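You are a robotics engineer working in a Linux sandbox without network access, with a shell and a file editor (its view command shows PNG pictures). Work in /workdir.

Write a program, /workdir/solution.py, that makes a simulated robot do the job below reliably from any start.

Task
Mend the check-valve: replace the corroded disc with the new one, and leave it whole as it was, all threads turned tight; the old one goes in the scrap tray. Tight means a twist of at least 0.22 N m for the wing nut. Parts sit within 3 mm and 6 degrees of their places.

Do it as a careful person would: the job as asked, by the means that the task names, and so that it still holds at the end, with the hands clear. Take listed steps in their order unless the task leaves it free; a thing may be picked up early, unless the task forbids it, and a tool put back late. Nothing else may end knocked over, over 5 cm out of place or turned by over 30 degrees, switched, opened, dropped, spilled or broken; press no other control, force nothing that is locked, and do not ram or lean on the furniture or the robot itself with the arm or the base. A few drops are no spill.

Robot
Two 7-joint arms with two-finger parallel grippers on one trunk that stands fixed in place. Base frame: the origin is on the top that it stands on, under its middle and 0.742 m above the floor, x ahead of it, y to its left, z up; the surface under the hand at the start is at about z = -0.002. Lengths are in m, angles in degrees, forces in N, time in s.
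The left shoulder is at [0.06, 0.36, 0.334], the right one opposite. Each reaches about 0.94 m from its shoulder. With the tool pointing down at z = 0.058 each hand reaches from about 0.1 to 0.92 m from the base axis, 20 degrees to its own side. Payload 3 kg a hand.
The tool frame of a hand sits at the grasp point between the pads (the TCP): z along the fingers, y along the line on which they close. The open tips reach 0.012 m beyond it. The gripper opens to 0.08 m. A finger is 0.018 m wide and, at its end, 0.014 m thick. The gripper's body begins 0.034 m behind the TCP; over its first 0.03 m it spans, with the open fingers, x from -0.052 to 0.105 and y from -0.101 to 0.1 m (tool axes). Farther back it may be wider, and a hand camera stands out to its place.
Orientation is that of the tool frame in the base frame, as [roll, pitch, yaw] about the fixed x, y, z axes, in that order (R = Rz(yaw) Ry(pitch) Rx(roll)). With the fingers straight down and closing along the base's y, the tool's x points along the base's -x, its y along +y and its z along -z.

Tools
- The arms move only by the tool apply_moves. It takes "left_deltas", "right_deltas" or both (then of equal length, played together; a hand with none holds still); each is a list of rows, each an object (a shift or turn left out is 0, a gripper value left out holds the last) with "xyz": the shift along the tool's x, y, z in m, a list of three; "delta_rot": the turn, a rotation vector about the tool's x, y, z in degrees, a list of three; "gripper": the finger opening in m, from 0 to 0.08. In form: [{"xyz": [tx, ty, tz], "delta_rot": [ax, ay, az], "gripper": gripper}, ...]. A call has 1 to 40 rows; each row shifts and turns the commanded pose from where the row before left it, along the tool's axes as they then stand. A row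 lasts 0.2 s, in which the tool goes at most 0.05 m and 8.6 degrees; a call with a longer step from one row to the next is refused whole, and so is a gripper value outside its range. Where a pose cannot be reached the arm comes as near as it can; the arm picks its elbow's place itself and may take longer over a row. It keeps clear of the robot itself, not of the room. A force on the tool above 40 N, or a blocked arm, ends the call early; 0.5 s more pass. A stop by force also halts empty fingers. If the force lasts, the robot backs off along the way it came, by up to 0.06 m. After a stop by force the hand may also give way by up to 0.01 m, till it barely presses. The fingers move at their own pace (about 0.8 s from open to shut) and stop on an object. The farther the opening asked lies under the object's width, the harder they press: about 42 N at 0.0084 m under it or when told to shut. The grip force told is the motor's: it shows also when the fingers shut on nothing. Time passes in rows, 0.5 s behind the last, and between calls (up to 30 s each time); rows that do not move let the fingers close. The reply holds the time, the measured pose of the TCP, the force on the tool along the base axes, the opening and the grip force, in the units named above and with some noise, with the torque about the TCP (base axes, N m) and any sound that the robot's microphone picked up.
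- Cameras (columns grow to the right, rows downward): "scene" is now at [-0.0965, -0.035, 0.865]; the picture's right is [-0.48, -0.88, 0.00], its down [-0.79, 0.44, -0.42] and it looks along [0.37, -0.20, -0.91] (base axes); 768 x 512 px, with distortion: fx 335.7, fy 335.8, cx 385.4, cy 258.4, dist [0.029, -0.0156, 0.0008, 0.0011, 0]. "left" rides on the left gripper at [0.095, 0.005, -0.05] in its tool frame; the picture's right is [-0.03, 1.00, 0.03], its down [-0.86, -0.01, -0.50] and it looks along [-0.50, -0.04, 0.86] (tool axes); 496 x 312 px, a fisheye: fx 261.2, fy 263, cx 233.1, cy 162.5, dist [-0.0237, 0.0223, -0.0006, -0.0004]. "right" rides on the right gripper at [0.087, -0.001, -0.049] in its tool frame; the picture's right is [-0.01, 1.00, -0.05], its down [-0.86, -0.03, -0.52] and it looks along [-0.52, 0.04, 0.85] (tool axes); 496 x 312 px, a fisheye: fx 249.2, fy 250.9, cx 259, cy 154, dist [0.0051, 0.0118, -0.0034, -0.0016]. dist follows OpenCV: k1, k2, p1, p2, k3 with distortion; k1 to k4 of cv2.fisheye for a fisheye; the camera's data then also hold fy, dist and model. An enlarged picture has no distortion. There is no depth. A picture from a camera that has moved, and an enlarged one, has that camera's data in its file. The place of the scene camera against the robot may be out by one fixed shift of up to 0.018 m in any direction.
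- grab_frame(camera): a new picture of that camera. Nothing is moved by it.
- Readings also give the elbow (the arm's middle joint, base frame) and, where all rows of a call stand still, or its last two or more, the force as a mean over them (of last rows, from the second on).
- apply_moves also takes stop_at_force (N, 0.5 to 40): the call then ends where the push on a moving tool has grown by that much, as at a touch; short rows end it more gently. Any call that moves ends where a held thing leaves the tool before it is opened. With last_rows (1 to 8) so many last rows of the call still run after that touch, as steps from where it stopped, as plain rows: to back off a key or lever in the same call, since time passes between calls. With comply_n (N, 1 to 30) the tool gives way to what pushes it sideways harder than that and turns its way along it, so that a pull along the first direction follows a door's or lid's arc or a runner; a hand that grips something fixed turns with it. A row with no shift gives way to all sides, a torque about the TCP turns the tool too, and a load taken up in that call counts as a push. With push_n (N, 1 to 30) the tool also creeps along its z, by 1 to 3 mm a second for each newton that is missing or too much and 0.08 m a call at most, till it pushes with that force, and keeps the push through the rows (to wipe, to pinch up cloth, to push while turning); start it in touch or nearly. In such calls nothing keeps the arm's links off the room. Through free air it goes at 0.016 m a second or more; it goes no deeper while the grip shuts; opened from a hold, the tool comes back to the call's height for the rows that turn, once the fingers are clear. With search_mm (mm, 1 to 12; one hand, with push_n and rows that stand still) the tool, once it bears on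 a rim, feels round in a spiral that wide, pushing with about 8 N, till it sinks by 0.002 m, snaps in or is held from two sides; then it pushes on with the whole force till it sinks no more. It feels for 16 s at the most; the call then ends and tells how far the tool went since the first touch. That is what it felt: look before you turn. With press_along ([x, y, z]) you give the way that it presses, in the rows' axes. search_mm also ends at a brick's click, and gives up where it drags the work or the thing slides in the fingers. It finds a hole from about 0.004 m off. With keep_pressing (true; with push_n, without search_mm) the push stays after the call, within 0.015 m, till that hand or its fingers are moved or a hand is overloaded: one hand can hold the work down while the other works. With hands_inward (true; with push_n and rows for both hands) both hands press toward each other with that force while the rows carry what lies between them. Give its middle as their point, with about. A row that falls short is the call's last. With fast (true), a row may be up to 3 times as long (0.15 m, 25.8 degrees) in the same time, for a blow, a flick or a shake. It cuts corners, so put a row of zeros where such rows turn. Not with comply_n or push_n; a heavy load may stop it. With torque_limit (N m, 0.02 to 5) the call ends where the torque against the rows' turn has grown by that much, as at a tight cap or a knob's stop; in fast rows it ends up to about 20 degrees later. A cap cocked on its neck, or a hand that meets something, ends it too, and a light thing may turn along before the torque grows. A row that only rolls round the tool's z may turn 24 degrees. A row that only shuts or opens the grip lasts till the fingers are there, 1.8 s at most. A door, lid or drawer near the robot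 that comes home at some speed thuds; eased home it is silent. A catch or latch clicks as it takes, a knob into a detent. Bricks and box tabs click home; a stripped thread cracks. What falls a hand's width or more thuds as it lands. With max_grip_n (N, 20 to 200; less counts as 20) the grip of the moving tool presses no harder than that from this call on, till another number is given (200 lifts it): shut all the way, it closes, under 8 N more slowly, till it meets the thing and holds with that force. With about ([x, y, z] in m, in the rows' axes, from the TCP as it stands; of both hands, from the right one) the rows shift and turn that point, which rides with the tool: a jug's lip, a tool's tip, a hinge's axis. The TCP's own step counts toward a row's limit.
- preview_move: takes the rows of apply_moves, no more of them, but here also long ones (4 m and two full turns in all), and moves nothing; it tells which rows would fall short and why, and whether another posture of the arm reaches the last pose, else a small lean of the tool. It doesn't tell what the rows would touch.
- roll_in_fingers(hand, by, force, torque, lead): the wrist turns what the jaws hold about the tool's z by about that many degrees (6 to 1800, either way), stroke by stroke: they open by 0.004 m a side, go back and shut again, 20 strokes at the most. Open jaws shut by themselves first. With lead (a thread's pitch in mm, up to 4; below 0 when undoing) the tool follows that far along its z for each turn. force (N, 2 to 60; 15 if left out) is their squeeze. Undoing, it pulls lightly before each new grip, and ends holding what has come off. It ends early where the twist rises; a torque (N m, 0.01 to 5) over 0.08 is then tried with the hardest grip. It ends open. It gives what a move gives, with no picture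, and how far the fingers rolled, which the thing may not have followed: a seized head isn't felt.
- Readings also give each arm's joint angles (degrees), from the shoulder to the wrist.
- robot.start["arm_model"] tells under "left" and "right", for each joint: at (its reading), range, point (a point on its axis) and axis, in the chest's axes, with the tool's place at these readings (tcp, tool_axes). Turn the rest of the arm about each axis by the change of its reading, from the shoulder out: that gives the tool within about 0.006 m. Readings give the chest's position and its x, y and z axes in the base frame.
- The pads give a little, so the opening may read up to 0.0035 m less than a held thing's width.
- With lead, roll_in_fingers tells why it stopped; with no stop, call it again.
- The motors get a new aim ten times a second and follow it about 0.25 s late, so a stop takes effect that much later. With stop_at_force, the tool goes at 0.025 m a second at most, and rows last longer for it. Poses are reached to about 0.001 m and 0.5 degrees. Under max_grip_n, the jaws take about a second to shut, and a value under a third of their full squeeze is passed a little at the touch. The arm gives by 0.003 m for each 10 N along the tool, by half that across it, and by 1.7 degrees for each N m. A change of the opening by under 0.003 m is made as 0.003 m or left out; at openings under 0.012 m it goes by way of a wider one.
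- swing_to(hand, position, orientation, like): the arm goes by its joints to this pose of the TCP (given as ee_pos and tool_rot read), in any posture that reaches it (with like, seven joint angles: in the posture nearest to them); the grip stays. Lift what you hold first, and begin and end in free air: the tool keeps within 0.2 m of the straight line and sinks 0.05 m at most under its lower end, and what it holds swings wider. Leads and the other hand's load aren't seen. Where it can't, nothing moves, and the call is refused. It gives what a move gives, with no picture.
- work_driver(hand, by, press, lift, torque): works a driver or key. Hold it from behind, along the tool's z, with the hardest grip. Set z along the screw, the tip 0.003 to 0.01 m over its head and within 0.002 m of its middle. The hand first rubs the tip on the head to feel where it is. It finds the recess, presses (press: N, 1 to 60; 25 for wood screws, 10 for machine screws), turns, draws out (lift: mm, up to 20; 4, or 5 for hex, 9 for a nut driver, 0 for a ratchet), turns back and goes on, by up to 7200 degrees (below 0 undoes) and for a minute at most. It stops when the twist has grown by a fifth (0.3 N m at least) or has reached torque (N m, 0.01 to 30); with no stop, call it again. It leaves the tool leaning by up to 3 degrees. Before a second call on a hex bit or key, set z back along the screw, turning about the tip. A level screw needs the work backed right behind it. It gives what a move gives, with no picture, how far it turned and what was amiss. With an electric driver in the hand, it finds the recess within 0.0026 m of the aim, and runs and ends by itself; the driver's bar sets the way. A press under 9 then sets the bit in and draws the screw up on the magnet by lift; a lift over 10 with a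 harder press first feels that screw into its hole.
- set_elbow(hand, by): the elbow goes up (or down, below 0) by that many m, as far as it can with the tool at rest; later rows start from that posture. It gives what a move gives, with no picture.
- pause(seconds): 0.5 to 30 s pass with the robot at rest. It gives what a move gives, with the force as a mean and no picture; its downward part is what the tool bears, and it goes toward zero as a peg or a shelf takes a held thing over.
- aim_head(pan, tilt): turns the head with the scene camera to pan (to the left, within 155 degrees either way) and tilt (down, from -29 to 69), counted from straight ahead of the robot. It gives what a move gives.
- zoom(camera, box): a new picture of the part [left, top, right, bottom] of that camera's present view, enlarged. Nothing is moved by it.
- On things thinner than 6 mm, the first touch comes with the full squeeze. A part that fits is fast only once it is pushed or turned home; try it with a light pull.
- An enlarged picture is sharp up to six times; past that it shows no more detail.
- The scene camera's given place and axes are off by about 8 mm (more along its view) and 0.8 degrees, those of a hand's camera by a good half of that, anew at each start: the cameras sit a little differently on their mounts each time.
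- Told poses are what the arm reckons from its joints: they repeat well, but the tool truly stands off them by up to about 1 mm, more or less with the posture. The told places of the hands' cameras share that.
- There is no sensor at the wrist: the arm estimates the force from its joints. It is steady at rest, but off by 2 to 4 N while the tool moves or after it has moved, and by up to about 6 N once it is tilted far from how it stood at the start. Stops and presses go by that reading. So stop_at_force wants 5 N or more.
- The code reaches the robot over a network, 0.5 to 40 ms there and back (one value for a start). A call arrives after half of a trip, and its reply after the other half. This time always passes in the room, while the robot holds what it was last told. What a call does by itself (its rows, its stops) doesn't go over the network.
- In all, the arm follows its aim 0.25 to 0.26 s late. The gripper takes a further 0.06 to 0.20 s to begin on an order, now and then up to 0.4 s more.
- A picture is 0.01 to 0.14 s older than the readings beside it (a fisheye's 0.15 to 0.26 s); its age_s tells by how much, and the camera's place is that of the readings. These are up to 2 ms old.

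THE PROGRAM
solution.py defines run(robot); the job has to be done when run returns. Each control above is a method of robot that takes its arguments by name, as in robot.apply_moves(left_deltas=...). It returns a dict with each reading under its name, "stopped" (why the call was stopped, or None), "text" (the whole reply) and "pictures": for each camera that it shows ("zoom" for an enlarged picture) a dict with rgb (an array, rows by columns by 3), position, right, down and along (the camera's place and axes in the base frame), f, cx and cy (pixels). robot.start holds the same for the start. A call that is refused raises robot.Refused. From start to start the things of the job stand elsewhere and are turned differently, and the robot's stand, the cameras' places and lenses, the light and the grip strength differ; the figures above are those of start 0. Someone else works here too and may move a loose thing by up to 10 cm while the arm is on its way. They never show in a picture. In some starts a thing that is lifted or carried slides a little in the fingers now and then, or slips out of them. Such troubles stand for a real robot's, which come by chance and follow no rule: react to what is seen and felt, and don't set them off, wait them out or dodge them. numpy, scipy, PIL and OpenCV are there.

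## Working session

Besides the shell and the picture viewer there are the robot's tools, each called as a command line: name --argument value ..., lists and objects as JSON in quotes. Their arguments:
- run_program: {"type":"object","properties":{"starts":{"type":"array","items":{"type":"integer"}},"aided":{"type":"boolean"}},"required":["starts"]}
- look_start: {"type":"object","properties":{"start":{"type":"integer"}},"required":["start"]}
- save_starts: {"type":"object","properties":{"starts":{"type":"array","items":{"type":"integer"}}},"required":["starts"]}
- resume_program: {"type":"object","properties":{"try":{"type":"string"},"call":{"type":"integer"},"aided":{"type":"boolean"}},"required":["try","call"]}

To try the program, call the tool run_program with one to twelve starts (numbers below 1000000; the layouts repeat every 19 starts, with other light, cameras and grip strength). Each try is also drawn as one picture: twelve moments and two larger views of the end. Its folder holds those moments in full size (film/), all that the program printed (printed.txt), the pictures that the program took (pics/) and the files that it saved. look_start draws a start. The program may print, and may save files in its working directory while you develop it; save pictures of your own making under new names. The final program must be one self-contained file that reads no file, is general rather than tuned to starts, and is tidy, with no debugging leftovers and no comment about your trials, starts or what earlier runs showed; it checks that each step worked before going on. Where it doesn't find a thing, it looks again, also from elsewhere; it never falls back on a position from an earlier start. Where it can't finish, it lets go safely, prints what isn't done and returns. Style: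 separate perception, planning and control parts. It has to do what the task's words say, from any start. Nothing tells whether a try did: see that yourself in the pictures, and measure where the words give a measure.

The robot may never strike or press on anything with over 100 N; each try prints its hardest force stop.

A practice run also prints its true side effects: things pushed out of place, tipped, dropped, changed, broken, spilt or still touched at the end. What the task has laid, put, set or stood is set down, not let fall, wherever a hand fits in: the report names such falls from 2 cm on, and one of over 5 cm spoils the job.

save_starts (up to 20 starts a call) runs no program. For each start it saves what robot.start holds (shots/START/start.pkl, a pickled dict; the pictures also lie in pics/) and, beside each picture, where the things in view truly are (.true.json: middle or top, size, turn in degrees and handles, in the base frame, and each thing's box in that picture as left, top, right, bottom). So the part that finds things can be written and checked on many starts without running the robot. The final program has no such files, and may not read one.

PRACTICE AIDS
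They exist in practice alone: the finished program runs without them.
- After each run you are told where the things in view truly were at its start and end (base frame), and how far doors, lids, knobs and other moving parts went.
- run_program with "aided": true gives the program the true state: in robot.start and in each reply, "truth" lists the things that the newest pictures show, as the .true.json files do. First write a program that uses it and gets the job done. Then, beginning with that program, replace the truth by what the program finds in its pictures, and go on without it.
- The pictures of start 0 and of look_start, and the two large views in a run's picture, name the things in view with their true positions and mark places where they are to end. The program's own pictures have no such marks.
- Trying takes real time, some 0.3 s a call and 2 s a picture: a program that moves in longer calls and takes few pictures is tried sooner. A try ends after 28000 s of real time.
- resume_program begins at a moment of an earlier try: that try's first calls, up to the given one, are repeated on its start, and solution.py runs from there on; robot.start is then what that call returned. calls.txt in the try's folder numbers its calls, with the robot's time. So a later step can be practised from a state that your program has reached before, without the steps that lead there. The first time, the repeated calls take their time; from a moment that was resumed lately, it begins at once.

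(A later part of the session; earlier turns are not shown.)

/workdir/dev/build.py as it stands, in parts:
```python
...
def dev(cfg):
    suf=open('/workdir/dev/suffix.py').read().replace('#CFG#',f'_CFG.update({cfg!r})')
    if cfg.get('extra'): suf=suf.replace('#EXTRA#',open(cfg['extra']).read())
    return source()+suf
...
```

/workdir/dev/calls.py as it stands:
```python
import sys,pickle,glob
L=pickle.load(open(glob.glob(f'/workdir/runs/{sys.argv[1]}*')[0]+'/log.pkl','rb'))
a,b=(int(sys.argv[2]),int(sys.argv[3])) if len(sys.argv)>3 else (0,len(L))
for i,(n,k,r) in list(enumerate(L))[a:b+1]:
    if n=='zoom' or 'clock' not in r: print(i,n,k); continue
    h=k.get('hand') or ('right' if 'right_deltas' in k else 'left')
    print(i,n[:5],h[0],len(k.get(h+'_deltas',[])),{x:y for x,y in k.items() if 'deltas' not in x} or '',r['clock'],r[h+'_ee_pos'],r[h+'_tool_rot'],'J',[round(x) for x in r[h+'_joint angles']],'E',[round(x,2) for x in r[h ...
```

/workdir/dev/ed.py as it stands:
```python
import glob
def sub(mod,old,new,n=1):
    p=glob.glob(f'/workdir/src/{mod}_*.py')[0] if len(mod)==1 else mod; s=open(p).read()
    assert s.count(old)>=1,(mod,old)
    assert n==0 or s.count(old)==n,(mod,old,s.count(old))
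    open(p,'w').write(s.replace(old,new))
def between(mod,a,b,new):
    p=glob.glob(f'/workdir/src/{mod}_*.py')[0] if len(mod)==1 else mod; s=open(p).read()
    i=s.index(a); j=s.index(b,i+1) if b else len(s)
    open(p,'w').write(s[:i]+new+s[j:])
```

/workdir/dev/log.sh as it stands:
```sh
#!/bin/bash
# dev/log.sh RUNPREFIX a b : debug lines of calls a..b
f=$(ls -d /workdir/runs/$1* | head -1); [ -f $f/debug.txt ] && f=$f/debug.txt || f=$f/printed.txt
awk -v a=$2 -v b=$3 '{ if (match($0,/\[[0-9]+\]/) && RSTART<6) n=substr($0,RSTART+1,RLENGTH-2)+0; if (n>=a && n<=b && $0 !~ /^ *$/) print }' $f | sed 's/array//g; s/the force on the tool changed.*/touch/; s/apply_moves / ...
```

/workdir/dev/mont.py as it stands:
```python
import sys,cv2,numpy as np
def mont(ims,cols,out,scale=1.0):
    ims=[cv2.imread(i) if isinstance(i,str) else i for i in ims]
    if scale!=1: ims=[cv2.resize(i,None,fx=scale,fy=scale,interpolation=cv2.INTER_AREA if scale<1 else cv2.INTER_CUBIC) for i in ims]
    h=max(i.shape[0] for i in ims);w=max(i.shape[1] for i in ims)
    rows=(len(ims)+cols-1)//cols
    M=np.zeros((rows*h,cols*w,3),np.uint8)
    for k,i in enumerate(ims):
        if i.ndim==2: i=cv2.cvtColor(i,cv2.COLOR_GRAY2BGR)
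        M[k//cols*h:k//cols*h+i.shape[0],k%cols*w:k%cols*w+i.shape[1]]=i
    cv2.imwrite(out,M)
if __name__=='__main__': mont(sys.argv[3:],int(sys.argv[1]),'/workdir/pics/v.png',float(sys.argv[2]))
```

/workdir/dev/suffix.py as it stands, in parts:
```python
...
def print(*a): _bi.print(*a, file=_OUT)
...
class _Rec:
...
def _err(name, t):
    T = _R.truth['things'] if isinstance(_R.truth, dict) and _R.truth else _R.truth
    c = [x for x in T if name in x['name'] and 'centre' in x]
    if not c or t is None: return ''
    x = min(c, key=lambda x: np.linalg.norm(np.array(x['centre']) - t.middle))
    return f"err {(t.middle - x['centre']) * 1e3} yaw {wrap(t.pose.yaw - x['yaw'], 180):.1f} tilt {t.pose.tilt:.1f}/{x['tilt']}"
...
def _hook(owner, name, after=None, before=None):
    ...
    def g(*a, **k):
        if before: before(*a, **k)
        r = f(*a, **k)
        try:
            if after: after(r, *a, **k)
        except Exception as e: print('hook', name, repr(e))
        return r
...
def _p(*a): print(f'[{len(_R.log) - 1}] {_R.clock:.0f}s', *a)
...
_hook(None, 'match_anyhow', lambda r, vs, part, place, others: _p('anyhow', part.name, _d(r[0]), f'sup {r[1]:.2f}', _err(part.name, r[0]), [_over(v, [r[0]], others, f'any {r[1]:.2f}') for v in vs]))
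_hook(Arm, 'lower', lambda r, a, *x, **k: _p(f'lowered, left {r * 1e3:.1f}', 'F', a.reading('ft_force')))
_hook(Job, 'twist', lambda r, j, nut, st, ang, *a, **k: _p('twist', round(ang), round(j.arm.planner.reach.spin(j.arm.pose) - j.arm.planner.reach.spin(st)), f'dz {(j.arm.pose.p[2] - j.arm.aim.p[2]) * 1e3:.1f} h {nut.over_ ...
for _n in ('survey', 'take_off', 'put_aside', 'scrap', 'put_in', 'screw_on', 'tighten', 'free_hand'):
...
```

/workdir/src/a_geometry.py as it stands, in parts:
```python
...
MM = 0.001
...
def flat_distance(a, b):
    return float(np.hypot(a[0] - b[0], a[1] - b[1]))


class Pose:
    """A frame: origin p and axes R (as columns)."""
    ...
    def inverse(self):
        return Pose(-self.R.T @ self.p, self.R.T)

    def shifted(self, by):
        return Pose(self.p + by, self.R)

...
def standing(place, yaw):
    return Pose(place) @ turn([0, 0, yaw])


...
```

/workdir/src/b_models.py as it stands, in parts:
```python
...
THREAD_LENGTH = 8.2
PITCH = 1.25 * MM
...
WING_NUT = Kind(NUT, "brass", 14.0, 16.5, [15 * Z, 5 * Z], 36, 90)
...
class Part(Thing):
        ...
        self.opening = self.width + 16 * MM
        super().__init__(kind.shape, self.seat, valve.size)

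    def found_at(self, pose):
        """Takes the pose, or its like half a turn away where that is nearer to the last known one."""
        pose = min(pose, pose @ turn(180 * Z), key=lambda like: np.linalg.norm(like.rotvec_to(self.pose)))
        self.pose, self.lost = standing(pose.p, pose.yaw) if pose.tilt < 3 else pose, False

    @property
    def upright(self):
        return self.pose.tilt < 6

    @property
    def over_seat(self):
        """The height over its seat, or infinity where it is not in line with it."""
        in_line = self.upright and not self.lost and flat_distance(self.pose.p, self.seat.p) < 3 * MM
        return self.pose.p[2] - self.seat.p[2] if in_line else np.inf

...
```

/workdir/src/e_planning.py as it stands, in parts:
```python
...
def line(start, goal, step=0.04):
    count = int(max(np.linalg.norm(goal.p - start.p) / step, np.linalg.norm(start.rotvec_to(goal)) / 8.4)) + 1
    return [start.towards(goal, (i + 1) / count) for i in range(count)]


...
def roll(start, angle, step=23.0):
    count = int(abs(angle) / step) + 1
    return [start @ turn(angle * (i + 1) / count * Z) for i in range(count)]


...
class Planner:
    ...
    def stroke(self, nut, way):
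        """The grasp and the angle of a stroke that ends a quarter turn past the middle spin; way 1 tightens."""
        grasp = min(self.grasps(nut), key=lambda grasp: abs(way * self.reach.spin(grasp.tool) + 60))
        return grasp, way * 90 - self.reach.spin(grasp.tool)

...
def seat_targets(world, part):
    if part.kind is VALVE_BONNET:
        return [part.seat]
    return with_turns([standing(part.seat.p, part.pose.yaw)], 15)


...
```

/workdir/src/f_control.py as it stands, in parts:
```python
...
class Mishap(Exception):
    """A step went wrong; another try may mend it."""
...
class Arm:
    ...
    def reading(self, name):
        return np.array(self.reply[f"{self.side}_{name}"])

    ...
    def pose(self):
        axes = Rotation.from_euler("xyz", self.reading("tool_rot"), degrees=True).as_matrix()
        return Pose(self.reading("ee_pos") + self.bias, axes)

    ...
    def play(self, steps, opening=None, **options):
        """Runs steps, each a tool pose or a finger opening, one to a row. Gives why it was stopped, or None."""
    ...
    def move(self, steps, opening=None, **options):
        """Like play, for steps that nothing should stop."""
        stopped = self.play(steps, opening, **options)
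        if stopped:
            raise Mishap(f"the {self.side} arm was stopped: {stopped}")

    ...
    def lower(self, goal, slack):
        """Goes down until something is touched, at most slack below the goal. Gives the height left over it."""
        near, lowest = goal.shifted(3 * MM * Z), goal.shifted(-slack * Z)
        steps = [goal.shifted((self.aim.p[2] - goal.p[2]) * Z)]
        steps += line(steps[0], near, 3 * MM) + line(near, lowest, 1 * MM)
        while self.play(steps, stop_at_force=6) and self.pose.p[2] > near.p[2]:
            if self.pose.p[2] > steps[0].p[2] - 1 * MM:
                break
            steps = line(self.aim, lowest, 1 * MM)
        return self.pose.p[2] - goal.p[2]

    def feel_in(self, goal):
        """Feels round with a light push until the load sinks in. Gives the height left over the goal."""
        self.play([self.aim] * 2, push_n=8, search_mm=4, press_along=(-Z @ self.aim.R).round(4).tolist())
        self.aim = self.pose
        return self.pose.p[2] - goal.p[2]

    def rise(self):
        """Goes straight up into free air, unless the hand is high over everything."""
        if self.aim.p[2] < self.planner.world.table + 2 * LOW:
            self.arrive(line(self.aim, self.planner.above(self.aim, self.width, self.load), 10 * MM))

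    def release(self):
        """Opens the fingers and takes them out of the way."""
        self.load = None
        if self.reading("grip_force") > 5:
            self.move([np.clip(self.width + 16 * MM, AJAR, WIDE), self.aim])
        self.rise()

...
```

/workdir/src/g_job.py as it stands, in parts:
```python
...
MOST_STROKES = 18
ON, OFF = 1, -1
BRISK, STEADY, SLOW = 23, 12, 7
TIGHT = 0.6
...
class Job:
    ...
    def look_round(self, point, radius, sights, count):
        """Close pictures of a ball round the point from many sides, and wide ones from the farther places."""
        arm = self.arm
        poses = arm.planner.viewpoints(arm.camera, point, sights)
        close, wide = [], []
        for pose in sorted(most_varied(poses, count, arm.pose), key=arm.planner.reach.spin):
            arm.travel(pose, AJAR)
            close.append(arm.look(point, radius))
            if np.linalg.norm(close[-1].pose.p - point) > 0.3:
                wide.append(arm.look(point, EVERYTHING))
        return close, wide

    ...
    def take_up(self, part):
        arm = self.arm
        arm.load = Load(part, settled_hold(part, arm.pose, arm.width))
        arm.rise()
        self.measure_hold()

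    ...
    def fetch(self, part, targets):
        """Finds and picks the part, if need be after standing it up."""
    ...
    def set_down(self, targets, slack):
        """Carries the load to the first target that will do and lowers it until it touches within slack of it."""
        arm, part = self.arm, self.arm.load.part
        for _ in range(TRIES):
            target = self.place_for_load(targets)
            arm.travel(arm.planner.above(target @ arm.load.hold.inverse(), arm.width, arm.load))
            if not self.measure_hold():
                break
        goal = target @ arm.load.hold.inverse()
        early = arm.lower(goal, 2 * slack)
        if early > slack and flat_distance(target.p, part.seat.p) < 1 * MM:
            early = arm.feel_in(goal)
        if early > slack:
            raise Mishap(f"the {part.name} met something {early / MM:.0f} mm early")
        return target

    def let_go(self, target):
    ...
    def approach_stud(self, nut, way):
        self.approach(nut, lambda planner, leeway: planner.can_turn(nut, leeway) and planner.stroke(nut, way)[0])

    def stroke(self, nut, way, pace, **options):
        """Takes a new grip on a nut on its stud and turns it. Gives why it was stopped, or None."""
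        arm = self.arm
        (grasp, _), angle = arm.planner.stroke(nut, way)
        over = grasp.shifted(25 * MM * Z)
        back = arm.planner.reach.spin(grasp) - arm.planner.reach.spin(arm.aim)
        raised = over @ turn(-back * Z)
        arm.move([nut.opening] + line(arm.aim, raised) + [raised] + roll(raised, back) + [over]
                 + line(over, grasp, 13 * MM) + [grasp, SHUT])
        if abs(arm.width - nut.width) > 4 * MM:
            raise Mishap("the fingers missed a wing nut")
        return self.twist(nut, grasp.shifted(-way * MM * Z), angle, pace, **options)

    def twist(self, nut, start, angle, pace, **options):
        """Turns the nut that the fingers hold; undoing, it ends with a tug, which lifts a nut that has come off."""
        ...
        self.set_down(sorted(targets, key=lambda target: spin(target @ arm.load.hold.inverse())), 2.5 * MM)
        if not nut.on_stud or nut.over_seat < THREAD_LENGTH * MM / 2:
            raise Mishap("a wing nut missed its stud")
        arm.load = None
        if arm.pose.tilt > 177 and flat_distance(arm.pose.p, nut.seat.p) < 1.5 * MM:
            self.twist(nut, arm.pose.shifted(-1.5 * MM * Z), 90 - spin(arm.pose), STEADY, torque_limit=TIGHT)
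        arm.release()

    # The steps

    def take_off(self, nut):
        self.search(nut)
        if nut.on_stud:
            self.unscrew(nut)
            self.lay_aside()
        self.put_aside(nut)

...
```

View /workdir/runs/034_start41/film.png

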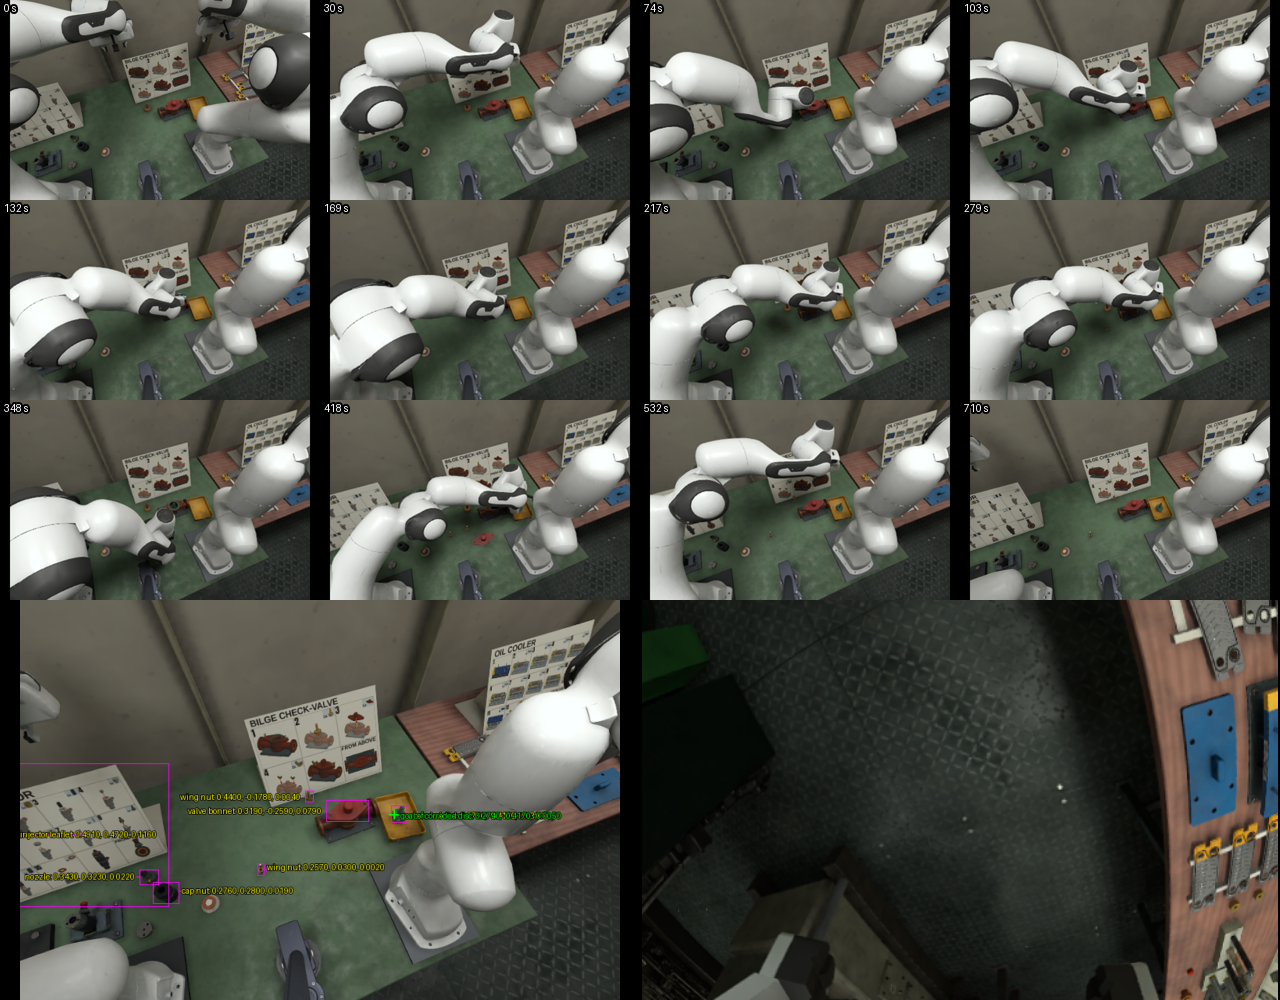

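```bash
cd /workdir; dev/log.sh 034_start41 196 207 200; python3 dev/calls.py 034_start41 199 207 | cut -c1-260; grep -h -A2 "lowered" runs/034*/debug.txt runs/023*/debug.txt runs/02[01]*/debug.txt | grep -B1 -A0 "twist" | cut -c1-150 | paste - - - | cut -c1-190; python3 dev/mont.py 3 0.7 runs/034_start41/ov0{55,56,57,64,65,66}.jpg
```

```text
[196] 473s match wing nut [255.4 -69.1 -8. ] yaw 157.1 sup 0.77 err [-1.6 -0.1 0.9] yaw 0.1 tilt 0.0/0 #54
[200] 478s held wing nut shift [-2.3 -0.2 1.8] turn [-0. 0.3 0. ] sup 0.78 err [ 1.1 -1. -1.3] yaw 0.1 tilt 0.3/0 #55
[202] 482s held wing nut shift [-0. 0.2 0.3] turn [ 0. -0.3 -0. ] sup 0.82 err [ 0.8 0.8 -1.1] yaw -0.4 tilt 0.4/1 #56
 [203] stopped in row 14 (left hand): touch
[203] 486s lowered, left 2.2 F [1.4 1. 1.4]
[207] 491s stud h 2.05 (was 10.12) yaw -61 dyaw -7 sup 0.16 err [-122.6 -27.4 78.9] yaw 28.3 tilt 0.0/33 #57
[207] 491s MISHAP the wing nut is not where it was
[207] 491s == free_hand left
199 apply l 5  477.9 [0.2559, -0.0688, 0.0304] [-179.9, -0.2, 156.8] J [58, 25, 6, 141, -8, 15, 48] E [0.16, 0.18, 0.59] F [0.8, -1.0, 0.0] T -0.17 w 0.0151 
200 zoom {'camera': 'left', 'box': [164, 207, 309, 312]}
201 apply l 16  482.1 [0.3158, -0.2067, 0.1229] [179.8, 0.0, -143.7] J [67, 29, -1, 111, 1, 40, 101] E [0.15, 0.15, 0.57] F [1.5, -0.5, 0.6] T 0.05 w 0.0151 
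202 zoom {'camera': 'left', 'box': [165, 208, 307, 312]}
203 apply l 19 {'stop_at_force': 6} 485.8 [0.3159, -0.2063, 0.0959] [179.8, 0.0, -143.2] J [67, 32, -1, 111, 1, 37, 102] E [0.15, 0.14, 0.56] F [1.4, 1.0, 1.4] T 0.08 w 0.0151 stopped in row 14 (left hand): the force on the tool changed by as much as was asked
204 apply l 2  487.1 [0.3157, -0.2073, 0.0956] [179.8, 0.0, -143.2] J [67, 32, -1, 111, 1, 37, 102] E [0.15, 0.14, 0.56] F [1.1, 0.9, -0.1] T 0.16 w 0.0311 
205 apply l 6  488.9 [0.3154, -0.2071, 0.1257] [179.8, 0.0, -143.2] J [67, 28, -1, 111, 1, 40, 102] E [0.15, 0.15, 0.57] F [0.3, -0.3, 1.1] T 0.0 w 0.0311 
206 apply l 7  490.8 [0.3176, -0.2056, 0.1235] [-179.9, -0.5, -143.2] J [66, 28, -1, 112, 2, 40, 101] E [0.15, 0.16, 0.57] F [0.5, 0.0, 1.5] T 0.05 w 0.0311 
207 zoom {'camera': 'left', 'box': [167, 152, 312, 297]}
[314] 777s lowered, left -2.1 F [-1.  -0.8  1.1]	[315] 782s twist 240 240 dz 0.4 h 5.4 w 15.8 F [-4.2  1.   2.5] T -0.11 err [1.3 0.9 0.8] yaw -0.8 tilt 0.0/0	--
[347] 880s lowered, left -1.9 F [-0.2 -1.7  2.9]	[348] 884s twist 227 227 dz 0.5 h 5.6 w 15.8 F [1.8 1.4 0.3] T 0.01 err [0.9 0.8 1.1] yaw -2.2 tilt 0.0/0	--
[181] 437s lowered, left -1.6 F [-0.4 -0.1  0.6]	[182] 442s twist 239 239 dz 1.1 h 5.6 w 15.2 F [ 5.4 -1.6  0.4] T -0.19 err [-1.3  0.   1.5] yaw -0.8 tilt 0.0/0	--
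[217] 550s lowered, left -1.7 F [-1.   0.2  3.9]	[218] 555s twist 241 242 dz 0.9 h 5.4 w 15.2 F [-3.3  0.8  0.8] T -0.14 err [-1.2  0.7  1.3] yaw -0.8 tilt 0.0/0	--
[182] 430s lowered, left 0.4 F [-1.1  0.5  1.2]	[183] 435s twist 240 240 dz 0.6 h 7.6 w 14.7 F [-2.7  1.6 -1.7] T 0.02 err [1. 0. 1.] yaw -13.3 tilt 0.0/0	--
[223] 560s lowered, left 2.2 F [-0.3  1.9  3.5]	[224] 565s twist 236 236 dz 1.0 h 9.5 w 15.2 F [0.  3.2 3.1] T -0.16 err [ 0.1  0.5 -2.1] yaw 0.1 tilt 0.0/0	--
[186] 449s lowered, left 0.4 F [-2.5 -0.1  2.2]	[187] 454s twist 229 230 dz 0.4 h 7.6 w 15.2 F [-0.2 -0.2  0.4] T -0.04 err [-0.6 -0.6 -0.4] yaw -0.9 tilt 0.0/0	--
[229] 584s lowered, left -0.1 F [-1.  1.  1.]	[230] 589s twist 237 237 dz 1.0 h 7.1 w 15.2 F [-2.7  4.5  4.2] T -0.08 err [ 0.4 -1.2  0.1] yaw -0.1 tilt 0.0/0	--
[180] 435s stud h 5.86 (was 6.05) yaw -58 dyaw -0 sup 0.86 err [-0.9 -0.4 -0.3] yaw 0.1 tilt 0.0/0 #50	[182] 441s twist 227 226 dz -0.2 h 5.1 w 15.5 F [4.1 0.4 0.6] T 0.13 err [-0.8 -0.6 -0.
[208] 519s lowered, left 1.9 F [-0.2 -1.8 -0.4]	[209] 524s twist 241 241 dz 1.0 h 9.3 w 15.5 F [-0.9  3.4  1.1] T -0.01 err [-0.8 -0.2  0.1] yaw -0.0 tilt 0.0/0	--
   [226] apply_moves the left tool went since the first touch: [0.0, 0.0005, -0.0022] stopped in row 2 (left hand): it sank and bears again, or is hel	[227] 577s twist 238 238 dz 0.2 h 7.0 w
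[268] 707s lowered, left 1.8 F [ 1.9 -0.6 -1.1]	[269] 711s twist 197 198 dz -0.6 h 9.4 w 15.4 F [-2.5  0.7 -1.2] T 0.15 err [ 0.9 -0.3  0.6] yaw -2.8 tilt 0.0/0	--
[182] 432s lowered, left -2.6 F [-0.1 -0.2  1.6]	[183] 437s twist 240 240 dz 1.0 h 4.6 w 15.1 F [2.  0.6 2.2] T -0.03 err [ 0.4 -0.3  0.9] yaw 0.2 tilt 0.0/0	--
[217] 538s lowered, left -2.7 F [-2.1 -0.4  1.9]	[218] 543s twist 242 243 dz 0.3 h 4.5 w 15.1 F [-5.2  2.   1.7] T -0.09 err [ 0.6 -0.1  0.8] yaw -1.2 tilt 0.0/0	--
[185] 443s lowered, left -0.5 F [ 0.1 -1.9 -1.1]	[186] 448s twist 228 228 dz 0.4 h 7.0 w 15.6 F [-2.3 -1.9 -0.4] T 0.0 err [ 0.  -0.5  1.5] yaw -0.9 tilt 0.0/0	--
[222] 554s lowered, left -0.9 F [ 0.  -1.7 -1. ]	[223] 559s twist 233 233 dz 0.5 h 6.5 w 15.6 F [-5.5 -0.7  0.6] T 0.11 err [-0.1 -0.5  1. ] yaw -1.2 tilt 0.0/0	--
[167] 412s lowered, left 2.0 F [0.  0.9 0.9]	[168] 417s twist 240 240 dz -0.3 h 9.3 w 15.4 F [ 2.   4.6 -1.3] T 0.08 err [ 0.8 -0.5 -0.5] yaw 0.0 tilt 0.0/0	--
[204] 529s lowered, left -1.9 F [-1.   0.   0.2]	[205] 534s twist 228 229 dz 0.6 h 5.5 w 15.4 F [1.6 1.8 1.3] T 0.13 err [-0.2 -0.5 -0.3] yaw -0.3 tilt 0.0/0	--
[215] 524s lowered, left -1.2 F [0.8 0.6 1.2]	[216] 529s twist 240 240 dz 0.8 h 6.0 w 15.2 F [5.3 0.3 2.5] T -0.06 err [-0.2  0.4  0.2] yaw -0.9 tilt 0.0/0	--
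[255] 639s stud h 7.02 (was 6.62) yaw -58 dyaw 0 sup 0.82 err [-0.8 -0.1  0.3] yaw 0.3 tilt 0.0/0 #65	[257] 646s twist 238 239 dz 0.7 h 6.2 w 15.2 F [1.6 0.6 0.9] T 0.07 err [-1.   0.3  0.5]
```

View /workdir/pics/v.png

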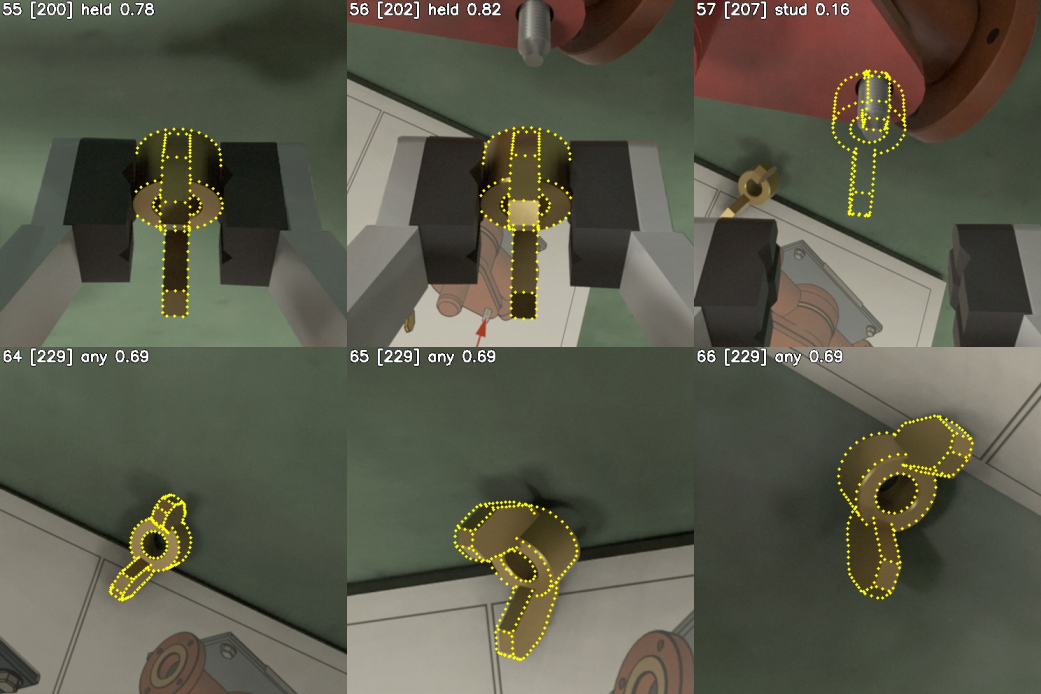

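```bash
cd /workdir; cat > dev/slips.py <<'E'
import pickle,glob,sys,numpy as np
np.set_printoptions(precision=3,suppress=True)
for pat in sys.argv[1:]:
  for d in sorted(glob.glob(f'/workdir/runs/{pat}*')):
    try: L=pickle.load(open(d+'/log.pkl','rb'))
    except Exception: continue
    for i,(n,k,r) in enumerate(L):
        if r.get('stopped') and 'left the tool' in r['stopped']:
            side='left' if 'left_deltas' in k else 'right'
            j=max(j for j in range(i) if L[j][0]=='apply_moves' and any(x.get('gripper')==0 for x in L[j][1].get(side+'_deltas',[])))
            p=[x for x in L[:i] if x[0]=='apply_moves'][-1][2]
            print(d[-11:],i,r['stopped'][:18],'of',len(k[side+'_deltas']),'w',p[side+'_gripper_width'],'grasp at',np.array(L[j][2][side+'_ee_pos']),'call from',np.array(p[side+'_ee_pos']),'to',np.array(r[side+'_ee_pos']),f"dt {r['clock']-L[j][2]['clock']:.1f}")
E
python3 dev/slips.py 019 020 021 023 034; dev/log.sh 034_start39 64 260 150 | grep "anyhow\|MISHAP\|==" | cut -c1-150
```

```text
019_start27 164 stopped in row 3 ( of 17 w 0.0281 grasp at [0.502 0.126 0.024] call from [0.502 0.125 0.05 ] to [0.502 0.125 0.137] dt 2.9
020_start30 72 stopped in row 7 ( of 14 w 0.0159 grasp at [ 0.363 -0.24   0.097] call from [ 0.362 -0.24   0.125] to [ 0.351 -0.14   0.126] dt 6.4
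020_start30 95 stopped in row 15  of 17 w 0.0336 grasp at [ 0.262 -0.116  0.005] call from [ 0.262 -0.117  0.03 ] to [ 0.29  -0.092  0.062] dt 5.9
020_start30 205 stopped in row 5 ( of 18 w 0.0297 grasp at [0.227 0.042 0.023] call from [0.227 0.042 0.048] to [ 0.273 -0.003  0.139] dt 3.4
020_start31 120 stopped in row 7 ( of 7 w 0.0287 grasp at [ 0.353 -0.281  0.092] call from [ 0.353 -0.281  0.092] to [ 0.353 -0.281  0.137] dt 1.6
021_start31 132 stopped in row 6 ( of 29 w 0.0284 grasp at [ 0.352 -0.282  0.094] call from [ 0.187 -0.084  0.113] to [ 0.191 -0.084  0.273] dt 12.3
034_start39 65 stopped in row 9 ( of 12 w 0.0158 grasp at [ 0.359 -0.216  0.097] call from [ 0.359 -0.217  0.127] to [ 0.332 -0.081  0.127] dt 6.9
034_start39 141 stopped in row 7 ( of 11 w 0.0132 grasp at [ 0.351 -0.272  0.089] call from [ 0.351 -0.272  0.149] to [ 0.342 -0.418  0.17 ] dt 4.4
034_start39 216 stopped in row 4 ( of 25 w 0.0132 grasp at [0.369 0.062 0.029] call from [0.369 0.061 0.054] to [0.369 0.062 0.124] dt 3.2
[65] 185s MISHAP the wing nut left the fingers
[65] 185s == free_hand left
[67] 188s == take_off wing nut left
[80] 215s anyhow wing nut [335. -93.7 -4.2] yaw -92.7 sup 0.85 err [1. 0.3 0.2] yaw 0.3 tilt 0.1/0 ['#22', '#23', '#24']
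[80] 215s == put_aside wing nut left
[80] 215s == take_off wing nut left
[120] 333s == put_aside wing nut left
[120] 333s == put_aside bonnet left
[134] 357s == scrap corroded disc left
[141] 372s MISHAP the corroded disc left the fingers
[141] 372s == free_hand left
[143] 375s == scrap corroded disc left
[157] 409s anyhow corroded disc [ 345.6 -376.3 15.5] yaw 92.1 sup 0.21 ['#40', '#41', '#42']
[171] 440s anyhow corroded disc [ 458.8 -416.4 25.5] yaw 126.8 sup 0.59 err [0.5 1. 2. ] yaw -60.2 tilt 108.4/109 ['#46', '#47', '#48']
[171] 440s MISHAP neither hand has room or reach for the corroded disc
[171] 440s MISHAP neither hand has room or reach for the corroded disc
[201] 532s MISHAP neither hand has room or reach for the corroded disc
[201] 532s == free_hand right
[202] 534s == scrap corroded disc right
[209] 549s MISHAP neither hand has room or reach for the corroded disc
[216] 564s MISHAP the corroded disc left the fingers
[216] 564s == free_hand right
[218] 567s == scrap corroded disc right
[239] 617s anyhow corroded disc [351.6 50.7 -4.3] yaw -2.4 sup 0.46 err [-42.3 42.7 0. ] yaw 47.6 tilt 0.1/0 ['#66', '#67', '#68']
[241] 625s MISHAP the corroded disc is not where it was
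[241] 625s == free_hand right
[242] 626s == scrap corroded disc right
```

```bash
cd /workdir; dev/log.sh 034_start39 141 275 170 | grep -v "neither\|stopped in" | cut -c1-170; python3 dev/mont.py 4 0.5 runs/034_start39/ov0{37,38,39,40,63,64,65,66,67,68,69,70}.jpg
```

```text
[141] 372s MISHAP the corroded disc left the fingers
[141] 372s == free_hand left
[143] 375s == scrap corroded disc left
[149] 389s tray [ 279.2 -445.3 -4.6] yaw 161.9 [150. 120. 60.] err [ 3.2 0.7 -0.6] yaw 89.9 tilt 0.0/0 #39
[157] 409s anyhow corroded disc [ 345.6 -376.3 15.5] yaw 92.1 sup 0.21 ['#40', '#41', '#42']
[164] 433s sightings corroded disc [([ 463. , -435. , 28.9])] ['#43', '#44', '#45']
[171] 440s anyhow corroded disc [ 458.8 -416.4 25.5] yaw 126.8 sup 0.59 err [0.5 1. 2. ] yaw -60.2 tilt 108.4/109 ['#46', '#47', '#48']
[187] 507s calib [ 351.3 -273.6 -5. ] yaw -96.6 size 1.0115 cam [ 4.1 -5.1 -4.6] [-0.5 -0.1 -0.1] ['0.57#49', '0.72#50', '0.78#51', '0.80#52', '0.63#53']
[189] 512s match corroded disc [ 458.5 -416. 25.5] yaw 126.7 sup 0.58 err [0.1 1.3 2. ] yaw -60.3 tilt 108.4/109 #54
[193] 518s held corroded disc shift [1.1 0.1 0.1] turn [ 0. -0.9 2.6] sup 0.63 err [-0.1 0.9 1.6] yaw -60.7 tilt 108.1/109 #55
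[195] 523s bare True [342.6 37.3 -4.6] #56
[197] 526s held corroded disc shift [-1. 0.4 1.2] turn [-0.2 0.5 -0.3] sup 0.79 err [0.9 0.3 0.8] yaw 57.7 tilt 60.4/61 #57
[198] 529s lowered, left 0.6 F [-0.9 2.9 -1. ]
[201] 532s match corroded disc [340.7 42. 9.6] yaw 23.1 sup 0.67 err [ 1. -0.7 1.7] yaw 73.1 tilt 60.1/62 #58
[201] 532s == free_hand right
[202] 534s == scrap corroded disc right
[209] 549s tray [ 278.5 -446.1 -4.6] yaw 162.1 [150. 120. 60.] err [ 2.5 -0.1 -0.6] yaw -89.9 tilt 0.0/0 #59
[211] 557s match corroded disc [341.5 43.3 9.6] yaw 24.1 sup 0.62 err [1.5 1. 1.7] yaw 74.1 tilt 60.1/62 #60
[215] 562s held corroded disc shift [-0.1 0.3 1.2] turn [-0. 2. 0.1] sup 0.75 err [0.8 1.2 1. ] yaw 73.4 tilt 62.0/62 #61
[216] 564s MISHAP the corroded disc left the fingers
[216] 564s == free_hand right
[218] 567s == scrap corroded disc right
[224] 581s tray [ 278.5 -445.1 -4.6] yaw 161.6 [150. 120. 60.] err [ 2.5 0.9 -0.6] yaw 89.6 tilt 0.0/0 #62
[231] 598s sightings corroded disc [([353.8, 48. , 25.1])] ['#63', '#64', '#65']
[239] 617s anyhow corroded disc [351.6 50.7 -4.3] yaw -2.4 sup 0.46 err [-42.3 42.7 0. ] yaw 47.6 tilt 0.1/0 ['#66', '#67', '#68']
[241] 625s match corroded disc [369. 33.6 -4.3] yaw -1.2 sup 0.04 err [-25. 25.6 0. ] yaw 48.8 tilt 0.0/0 #69
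[241] 625s MISHAP the corroded disc is not where it was
[241] 625s == free_hand right
[242] 626s == scrap corroded disc right
[248] 641s tray [ 275. -443.8 -4.6] yaw 161.9 [150. 120. 60.] err [-1. 2.2 -0.6] yaw 89.9 tilt 0.0/0 #70
[254] 659s sightings corroded disc [([396.9, 6.4, 25.1])] ['#71', '#72', '#73']
[262] 677s anyhow corroded disc [395.2 8.6 -4.2] yaw -4.0 sup 0.55 err [1.3 0.8 0.1] yaw 46.0 tilt 0.3/0 ['#74', '#75', '#76']
[265] 686s match corroded disc [395.1 9.3 -4.2] yaw -6.5 sup 0.50 err [1.1 1.3 0.1] yaw 43.5 tilt 0.0/0 #77
[269] 691s held corroded disc shift [ 2. 0.1 -1.2] turn [ 0. -0.9 1. ] sup 0.48 err [ 0.3 -0.2 2. ] yaw 43.6 tilt 1.1/0 #78
[271] 697s tray seen 0.72 err [-1. 2.2 -0.6] yaw 89.9 tilt 0.0/0 #79
[273] 699s held corroded disc shift [ 0.5 0.1 -0.8] turn [ 0. -0.5 0.5] sup 0.69 err [0.3 0.8 2.8] yaw 42.3 tilt 0.4/1 #80
[275] 703s lowered, left 3.5 F [ 1.1 1.1 -0.9]
```

View /workdir/pics/v.png

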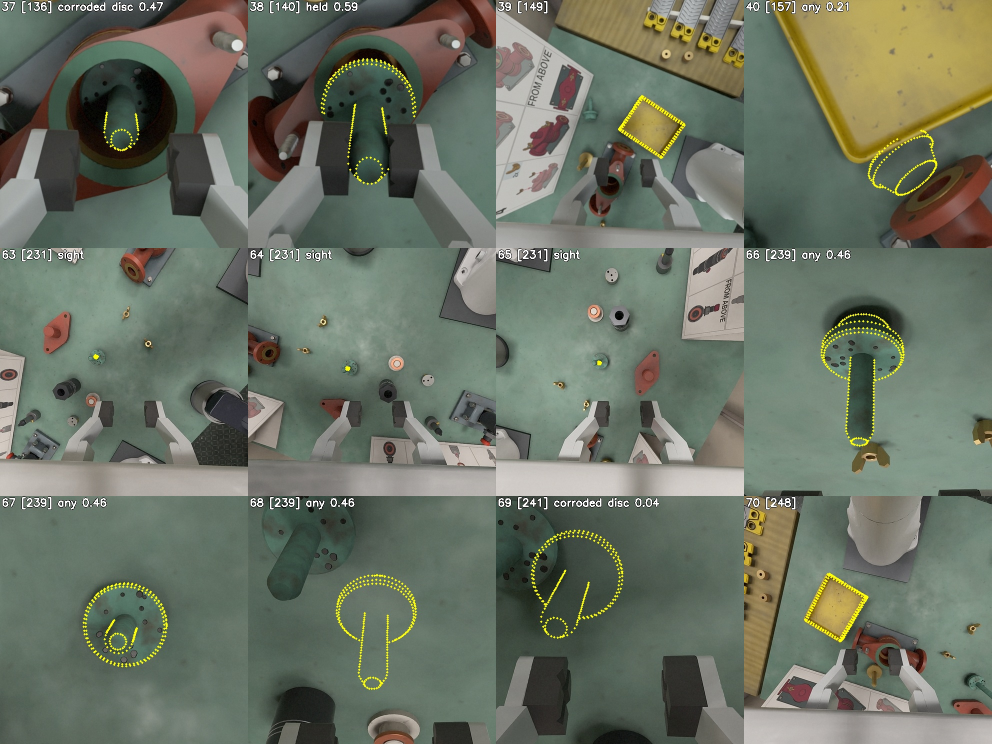

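```bash
cd /workdir; grep -h "twist -" runs/034*/debug.txt | awk '{print $7}' | sort -n | awk '{printf "%s ",$1}'; echo; dev/log.sh 034_start41 36 64 130 | grep "twist\|stud\|held"; dev/log.sh 034_start43 222 250 130 | grep "twist\|stud\|held\|lower"; grep -h "since the first" runs/*/debug.txt | cut -c1-220
```

```text
-5.2 -5.1 -5.0 -4.9 -4.9 -4.9 -4.9 -4.7 -4.7 -4.6 -4.6 -4.6 -4.6 -4.6 -4.6 -4.6 -4.6 -4.6 -4.6 -4.6 -4.6 -4.5 -4.5 -4.5 -4.5 -4.5 -4.5 -4.5 -4.5 -4.4 -4.4 -4.4 -4.4 -4.4 -4.4 -4.3 -4.3 -4.3 -4.3 -4.3 -4.3 -4.3 -4.3 -4.2 -4.2 -4.2 -4.2 -4.2 -4.2 -4.2 -4.2 -4.2 -4.1 -4.1 -4.1 -4.1 -4.1 -4.1 -4.0 -4.0 -4.0 -4.0 -4.0 -4.0 -4.0 -4.0 -4.0 -4.0 -3.9 -3.9 -3.9 -3.9 -3.9 -3.9 -3.9 -3.9 -3.9 -3.8 -3.8 -3.8 -3.8 -3.8 -3.8 -3.8 -3.8 -3.7 -3.7 -3.7 -3.7 -3.7 -3.7 -3.7 -3.7 -3.6 -3.6 -3.6 -3.6 -3.5 -3.5 -3.5 -3.5 -3.4 -3.3 -3.3 -3.3 -3.3 -3.2 -3.2 -3.2 -3.2 -3.0 -3.0 -3.0 -2.9 -2.9 -2.8 -2.8 -2.8 -1.0 -0.8 -0.8 -0.7 -0.5 -0.5 -0.4 -0.2 -0.2 -0.1 0.3 0.3 
[36] 84s stud h 0.13 (was 0.00) yaw 12 dyaw 12 sup 0.83 err [-0.7 -1.3 -1.1] yaw -0.5 tilt 0.0/0 #16
[38] 93s twist -236 -236 dz -3.7 h 0.9 w 15.1 F [-2.1 5.5 0. ] T 0.22 err [-0.6 -1.4 -1.3] yaw 0.7 tilt 0.0/0
[42] 103s stud h 2.46 (was 0.95) yaw 67 dyaw -1 sup 0.86 err [-0.4 -0.7 0.3] yaw -0.4 tilt 0.0/0 #17
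[44] 109s twist -181 -181 dz -4.4 h 3.1 w 15.1 F [ 3.6 0.9 -7.8] T 0.14 err [-0.6 -1.4 -0.1] yaw 0.6 tilt 0.0/0
[46] 117s twist -180 -180 dz -4.4 h 3.7 w 15.1 F [ 3.8 2.8 -5.2] T 0.14 err [-0.6 -1.4 0.5] yaw 0.5 tilt 0.0/0
[48] 124s twist -180 -180 dz -4.6 h 4.3 w 15.1 F [ 0.7 3.5 -6. ] T 0.17 err [-0.6 -1.4 0.1] yaw 0.4 tilt 0.0/0
[50] 132s twist -180 -180 dz -4.7 h 5.0 w 15.1 F [ 3.5 0.8 -4.9] T -0.04 err [-0.6 -1.4 0.8] yaw 0.6 tilt 0.0/0
[52] 139s twist -180 -180 dz -4.9 h 5.6 w 15.1 F [ 3.5 0.7 -6.6] T 0.11 err [-0.6 -1.4 0.4] yaw 0.4 tilt 0.0/0
[54] 147s twist -180 -180 dz -4.6 h 6.2 w 15.1 F [ 2.7 2.3 -6.5] T 0.03 err [-0.6 -1.4 1. ] yaw 1.3 tilt 0.0/0
[56] 154s twist -180 -180 dz -5.0 h 6.8 w 15.1 F [ 2.8 2. -7.6] T 0.22 err [-0.6 -1.4 0.6] yaw 2.5 tilt 0.0/0
[58] 162s twist -180 -180 dz -4.6 h 7.5 w 15.1 F [ 0.3 3.3 -5.8] T 0.08 err [-0.6 -1.4 0.3] yaw 2.4 tilt 0.0/0
[62] 171s held wing nut shift [-1.3 0.4 2.3] turn [-0. -0.6 2.4] sup 0.81 err [ 0.5 -0.3 -1.6] yaw -0.1 tilt 0.7/0 #18
[62] 171s twist -180 -180 dz -0.8 h 34.6 w 15.1 F [ 1.4 0.2 -0.5] T 0.08 err [ 0.5 -0.3 -1.6] yaw -0.1 tilt 0.7/0
[222] 557s held wing nut shift [-0.8 -0.1 0.1] turn [0. 0. 0.2] sup 0.81 err [ 1.5 0.6 -1.2] yaw -0.2 tilt 0.2/0 #58
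[223] 560s lowered, left 2.2 F [-0.3 1.9 3.5]
[224] 565s twist 236 236 dz 1.0 h 9.5 w 15.2 F [0. 3.2 3.1] T -0.16 err [ 0.1 0.5 -2.1] yaw 0.1 tilt 0.0/0
[228] 574s stud h 6.46 (was 9.49) yaw 65 dyaw -0 sup 0.79 err [ 0.2 -0.2 -1.1] yaw -0.1 tilt 0.0/0 #59
[230] 580s twist 180 179 dz 1.1 h 5.8 w 15.2 F [-1.9 3.7 2.4] T -0.21 err [ 0.1 -0.5 -0.8] yaw 0.4 tilt 0.0/0
[232] 587s twist 180 180 dz 1.0 h 5.2 w 15.2 F [-4.7 6.8 5.2] T -0.17 err [ 0.1 -0.5 -1.4] yaw 0.2 tilt 0.0/0
[234] 594s twist 180 180 dz 1.3 h 4.6 w 15.2 F [-4.3 10.3 4.3] T -0.12 err [ 0.1 -0.5 -1. ] yaw 0.4 tilt 0.0/0
[236] 601s twist 180 181 dz 0.7 h 4.0 w 15.2 F [-5.5 9.9 4.8] T -0.12 err [ 0.1 -0.5 -1.6] yaw -0.2 tilt 0.0/0
[238] 609s twist 180 180 dz 0.8 h 3.3 w 15.2 F [-1.7 6.3 3.7] T -0.11 err [ 0.1 -0.5 -1.3] yaw 1.1 tilt 0.0/0
[240] 616s twist 180 180 dz 1.4 h 2.7 w 15.2 F [-5.3 7. 6.5] T -0.23 err [ 0.1 -0.5 -0.9] yaw 1.1 tilt 0.0/0
[242] 623s twist 180 180 dz 1.5 h 2.1 w 15.2 F [-5.4 10. 7.3] T -0.11 err [ 0.1 -0.5 -1.5] yaw 1.0 tilt 0.0/0
[244] 630s twist 180 180 dz 1.4 h 1.5 w 15.2 F [-2.9 8.4 7.1] T -0.09 err [ 0.1 -0.5 -1.1] yaw 2.4 tilt 0.0/0
[246] 642s twist 180 180 dz 1.2 h 0.8 w 15.2 F [-3.5 10.5 5.1] T -0.19 err [ 0.1 -0.5 -1.8] yaw 2.5 tilt 0.0/0
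[248] 653s twist 180 180 dz 1.7 h 0.2 w 15.2 F [-4.1 12. 8. ] T -0.15 err [ 0.1 -0.5 -1.4] yaw 2.3 tilt 0.0/0
   [226] apply_moves the left tool went since the first touch: [0.0, 0.0005, -0.0022] stopped in row 2 (left hand): it sank and bears again, or is held from two sides; is now the measured one
```

```bash
cd /workdir/dev; python3 - <<'E'
from ed import *
between('f','    def feel_in(self, goal):','    def rise(self):','''    def feel_in(self):
        """Feels round with a light push until the load sinks in or is held from two sides."""
        self.play([self.aim] * 2, push_n=10, search_mm=4, press_along=(-Z @ self.aim.R).round(4).tolist())
        self.aim = self.pose

    def tug(self):
        """Pulls lightly upward; tells whether what the fingers hold came along."""
        level = self.pose.p[2]
        self.move([self.aim.shifted((level + 4 * MM - self.aim.p[2]) * Z)])
        return self.pose.p[2] > level + 2 * MM

''')
sub('f','''        """Goes down until something is touched, at most slack below the goal. Gives the height left over it."""''','''        """Goes down until something is touched, at most slack below the goal."""''')
sub('f','''            steps = line(self.aim, lowest, 1 * MM)
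        return self.pose.p[2] - goal.p[2]
''','''            steps = line(self.aim, lowest, 1 * MM)
''')
sub('g','''        early = arm.lower(goal, 2 * slack)
        if early > slack and flat_distance(target.p, part.seat.p) < 1 * MM:
            early = arm.feel_in(goal)
        if early > slack:
            raise Mishap(f"the {part.name} met something {early / MM:.0f} mm early")
''','''        arm.lower(goal, 2 * slack)
        onto_seat = flat_distance(target.p, part.seat.p) < 1 * MM
        if onto_seat and (part.kind is WING_NUT or arm.pose.p[2] > goal.p[2] + slack):
            arm.feel_in()
        if arm.pose.p[2] > goal.p[2] + slack:
            raise Mishap(f"the {part.name} met something on its way down")
''')
between('g','''        return self.twist(nut, grasp.shifted(-way * MM * Z), angle, pace, **options)''','''    # The steps''','''        stopped = arm.play([start] + roll(start, angle, pace), **options)
        turned = spin(arm.pose) - spin(start)
        nut.thread_to(nut.over_seat - turned / 360 * PITCH, nut.pose.yaw - turned)
        return stopped

    def unscrew(self, nut):
        """Ends with the nut in the hand. Breaking it loose turns it in the fingers, so it is looked at again."""
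        self.approach_stud(nut, OFF)
        for count in range(MOST_STROKES):
            stopped = self.stroke(nut, OFF, BRISK if count else STEADY)
            hold = self.arm.pose.inverse() @ nut.pose
            if not stopped and self.arm.tug():
                nut.pose = self.arm.pose @ hold
                return self.take_up(nut)
            if stopped or count == 0:
                self.arm.release()
                self.approach_stud(nut, OFF)
        raise Mishap("a wing nut does not come off")

    def start_thread(self, nut):
        """Sets the nut on its stud and turns it; it is let go only once a tug shows that the thread holds it."""
        self.fetch(nut, seat_targets)
        arm, spin = self.arm, self.arm.planner.reach.spin
        targets = [seat.shifted(THREAD_LENGTH * MM * Z) for seat in seat_targets(self.world, nut)]
        for _ in range(3):
            self.set_down(sorted(targets, key=lambda target: spin(target @ arm.load.hold.inverse())), 4 * MM)
            if arm.pose.tilt < 172:
                break
            turns = roll(standing(nut.pose.p, 0), spin(arm.pose) - 90, 8)
            pressed = Pose(-nut.pose.p - 2.5 * MM * Z) @ arm.pose
            arm.play([axis @ pressed for axis in turns], torque_limit=TIGHT)
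            if not arm.tug():
                nut.thread_to(nut.pose.p[2] - nut.seat.p[2], nut.pose.yaw)
                return arm.release()
            arm.rise()
        raise Mishap("a wing nut does not catch its thread")

''')
sub('g','''        arm = self.arm
        (grasp, _), angle = arm.planner.stroke(nut, way)
        over = grasp.shifted(25 * MM * Z)
        back = arm.planner.reach.spin(grasp) - arm.planner.reach.spin(arm.aim)
''','''        arm, spin = self.arm, self.arm.planner.reach.spin
        (grasp, _), angle = arm.planner.stroke(nut, way)
        over, start = grasp.shifted(25 * MM * Z), grasp.shifted(-way * MM * Z)
        back = spin(grasp) - spin(arm.aim)
''')
sub('b','''    @property
    def upright(self):''','''    def thread_to(self, height, yaw):
        """Takes the pose in line with its seat, that high over it."""
        self.pose = standing(self.seat.p + max(height, 0) * Z, yaw)

    @property
    def upright(self):''')
sub('/workdir/dev/suffix.py',"""_hook(Arm, 'lower', lambda r, a, *x, **k: _p(f'lowered, left {r * 1e3:.1f}', 'F', a.reading('ft_force')))""","""_hook(Arm, 'lower', lambda r, a, g, *x, **k: _p(f'lowered, left {(a.pose.p[2] - g.p[2]) * 1e3:.1f}', 'F', a.reading('ft_force')))
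_hook(Arm, 'feel_in', lambda r, a: _p('felt', (a.load.part.pose.p - a.load.part.seat.p) * 1e3, 'F', a.reading('ft_force'), _err(a.load.part.name, a.load.part)))
_hook(Arm, 'tug', lambda r, a: (r or a.load or a.pose.p[2] - a.aim.p[2] > -.003) and _p('tug', r, f'dz {(a.pose.p[2] - a.aim.p[2]) * 1e3:.1f}', 'F', a.reading('ft_force'), a.load and _err(a.load.part.name, a.load.part)))""")
sub('/workdir/dev/suffix.py',"""_hook(Job, 'twist', lambda r, j, nut, st, ang, *a, **k: _p('twist', round(ang), round(j.arm.planner.reach.spin(j.arm.pose) - j.arm.planner.reach.spin(st)), ""","""_hook(Job, 'stroke', lambda r, j, nut, way, *a, **k: _p('twist', way, round(j.arm.planner.reach.spin(j.arm.pose)), """)
E
cat >> suffix.py <<'E'
E
grep -n "def run" -A8 suffix.py | head -3; for s in 39 40 41 43 44 51; do echo -n "$s: "; grep "twist -\|== take_off" ../runs/034_start$s/debug.txt | awk '/take_off/{if(n)printf "%d ",n; n=0} /twist/{n+=$5} END{print n}'; done
```

```text
108:def run(robot, replay=None, upto=0, out='.'):
109-    global _R
110-    if _CFG['replay']: replay = _pk.load(open(_CFG['replay'], 'rb')); upto = _CFG['upto']
39: -1901 -1874
40: -1606 -1628
41: -1857 -2583
43: -1731 -1762
44: -1949 -1817
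51: -2055 -2051
```

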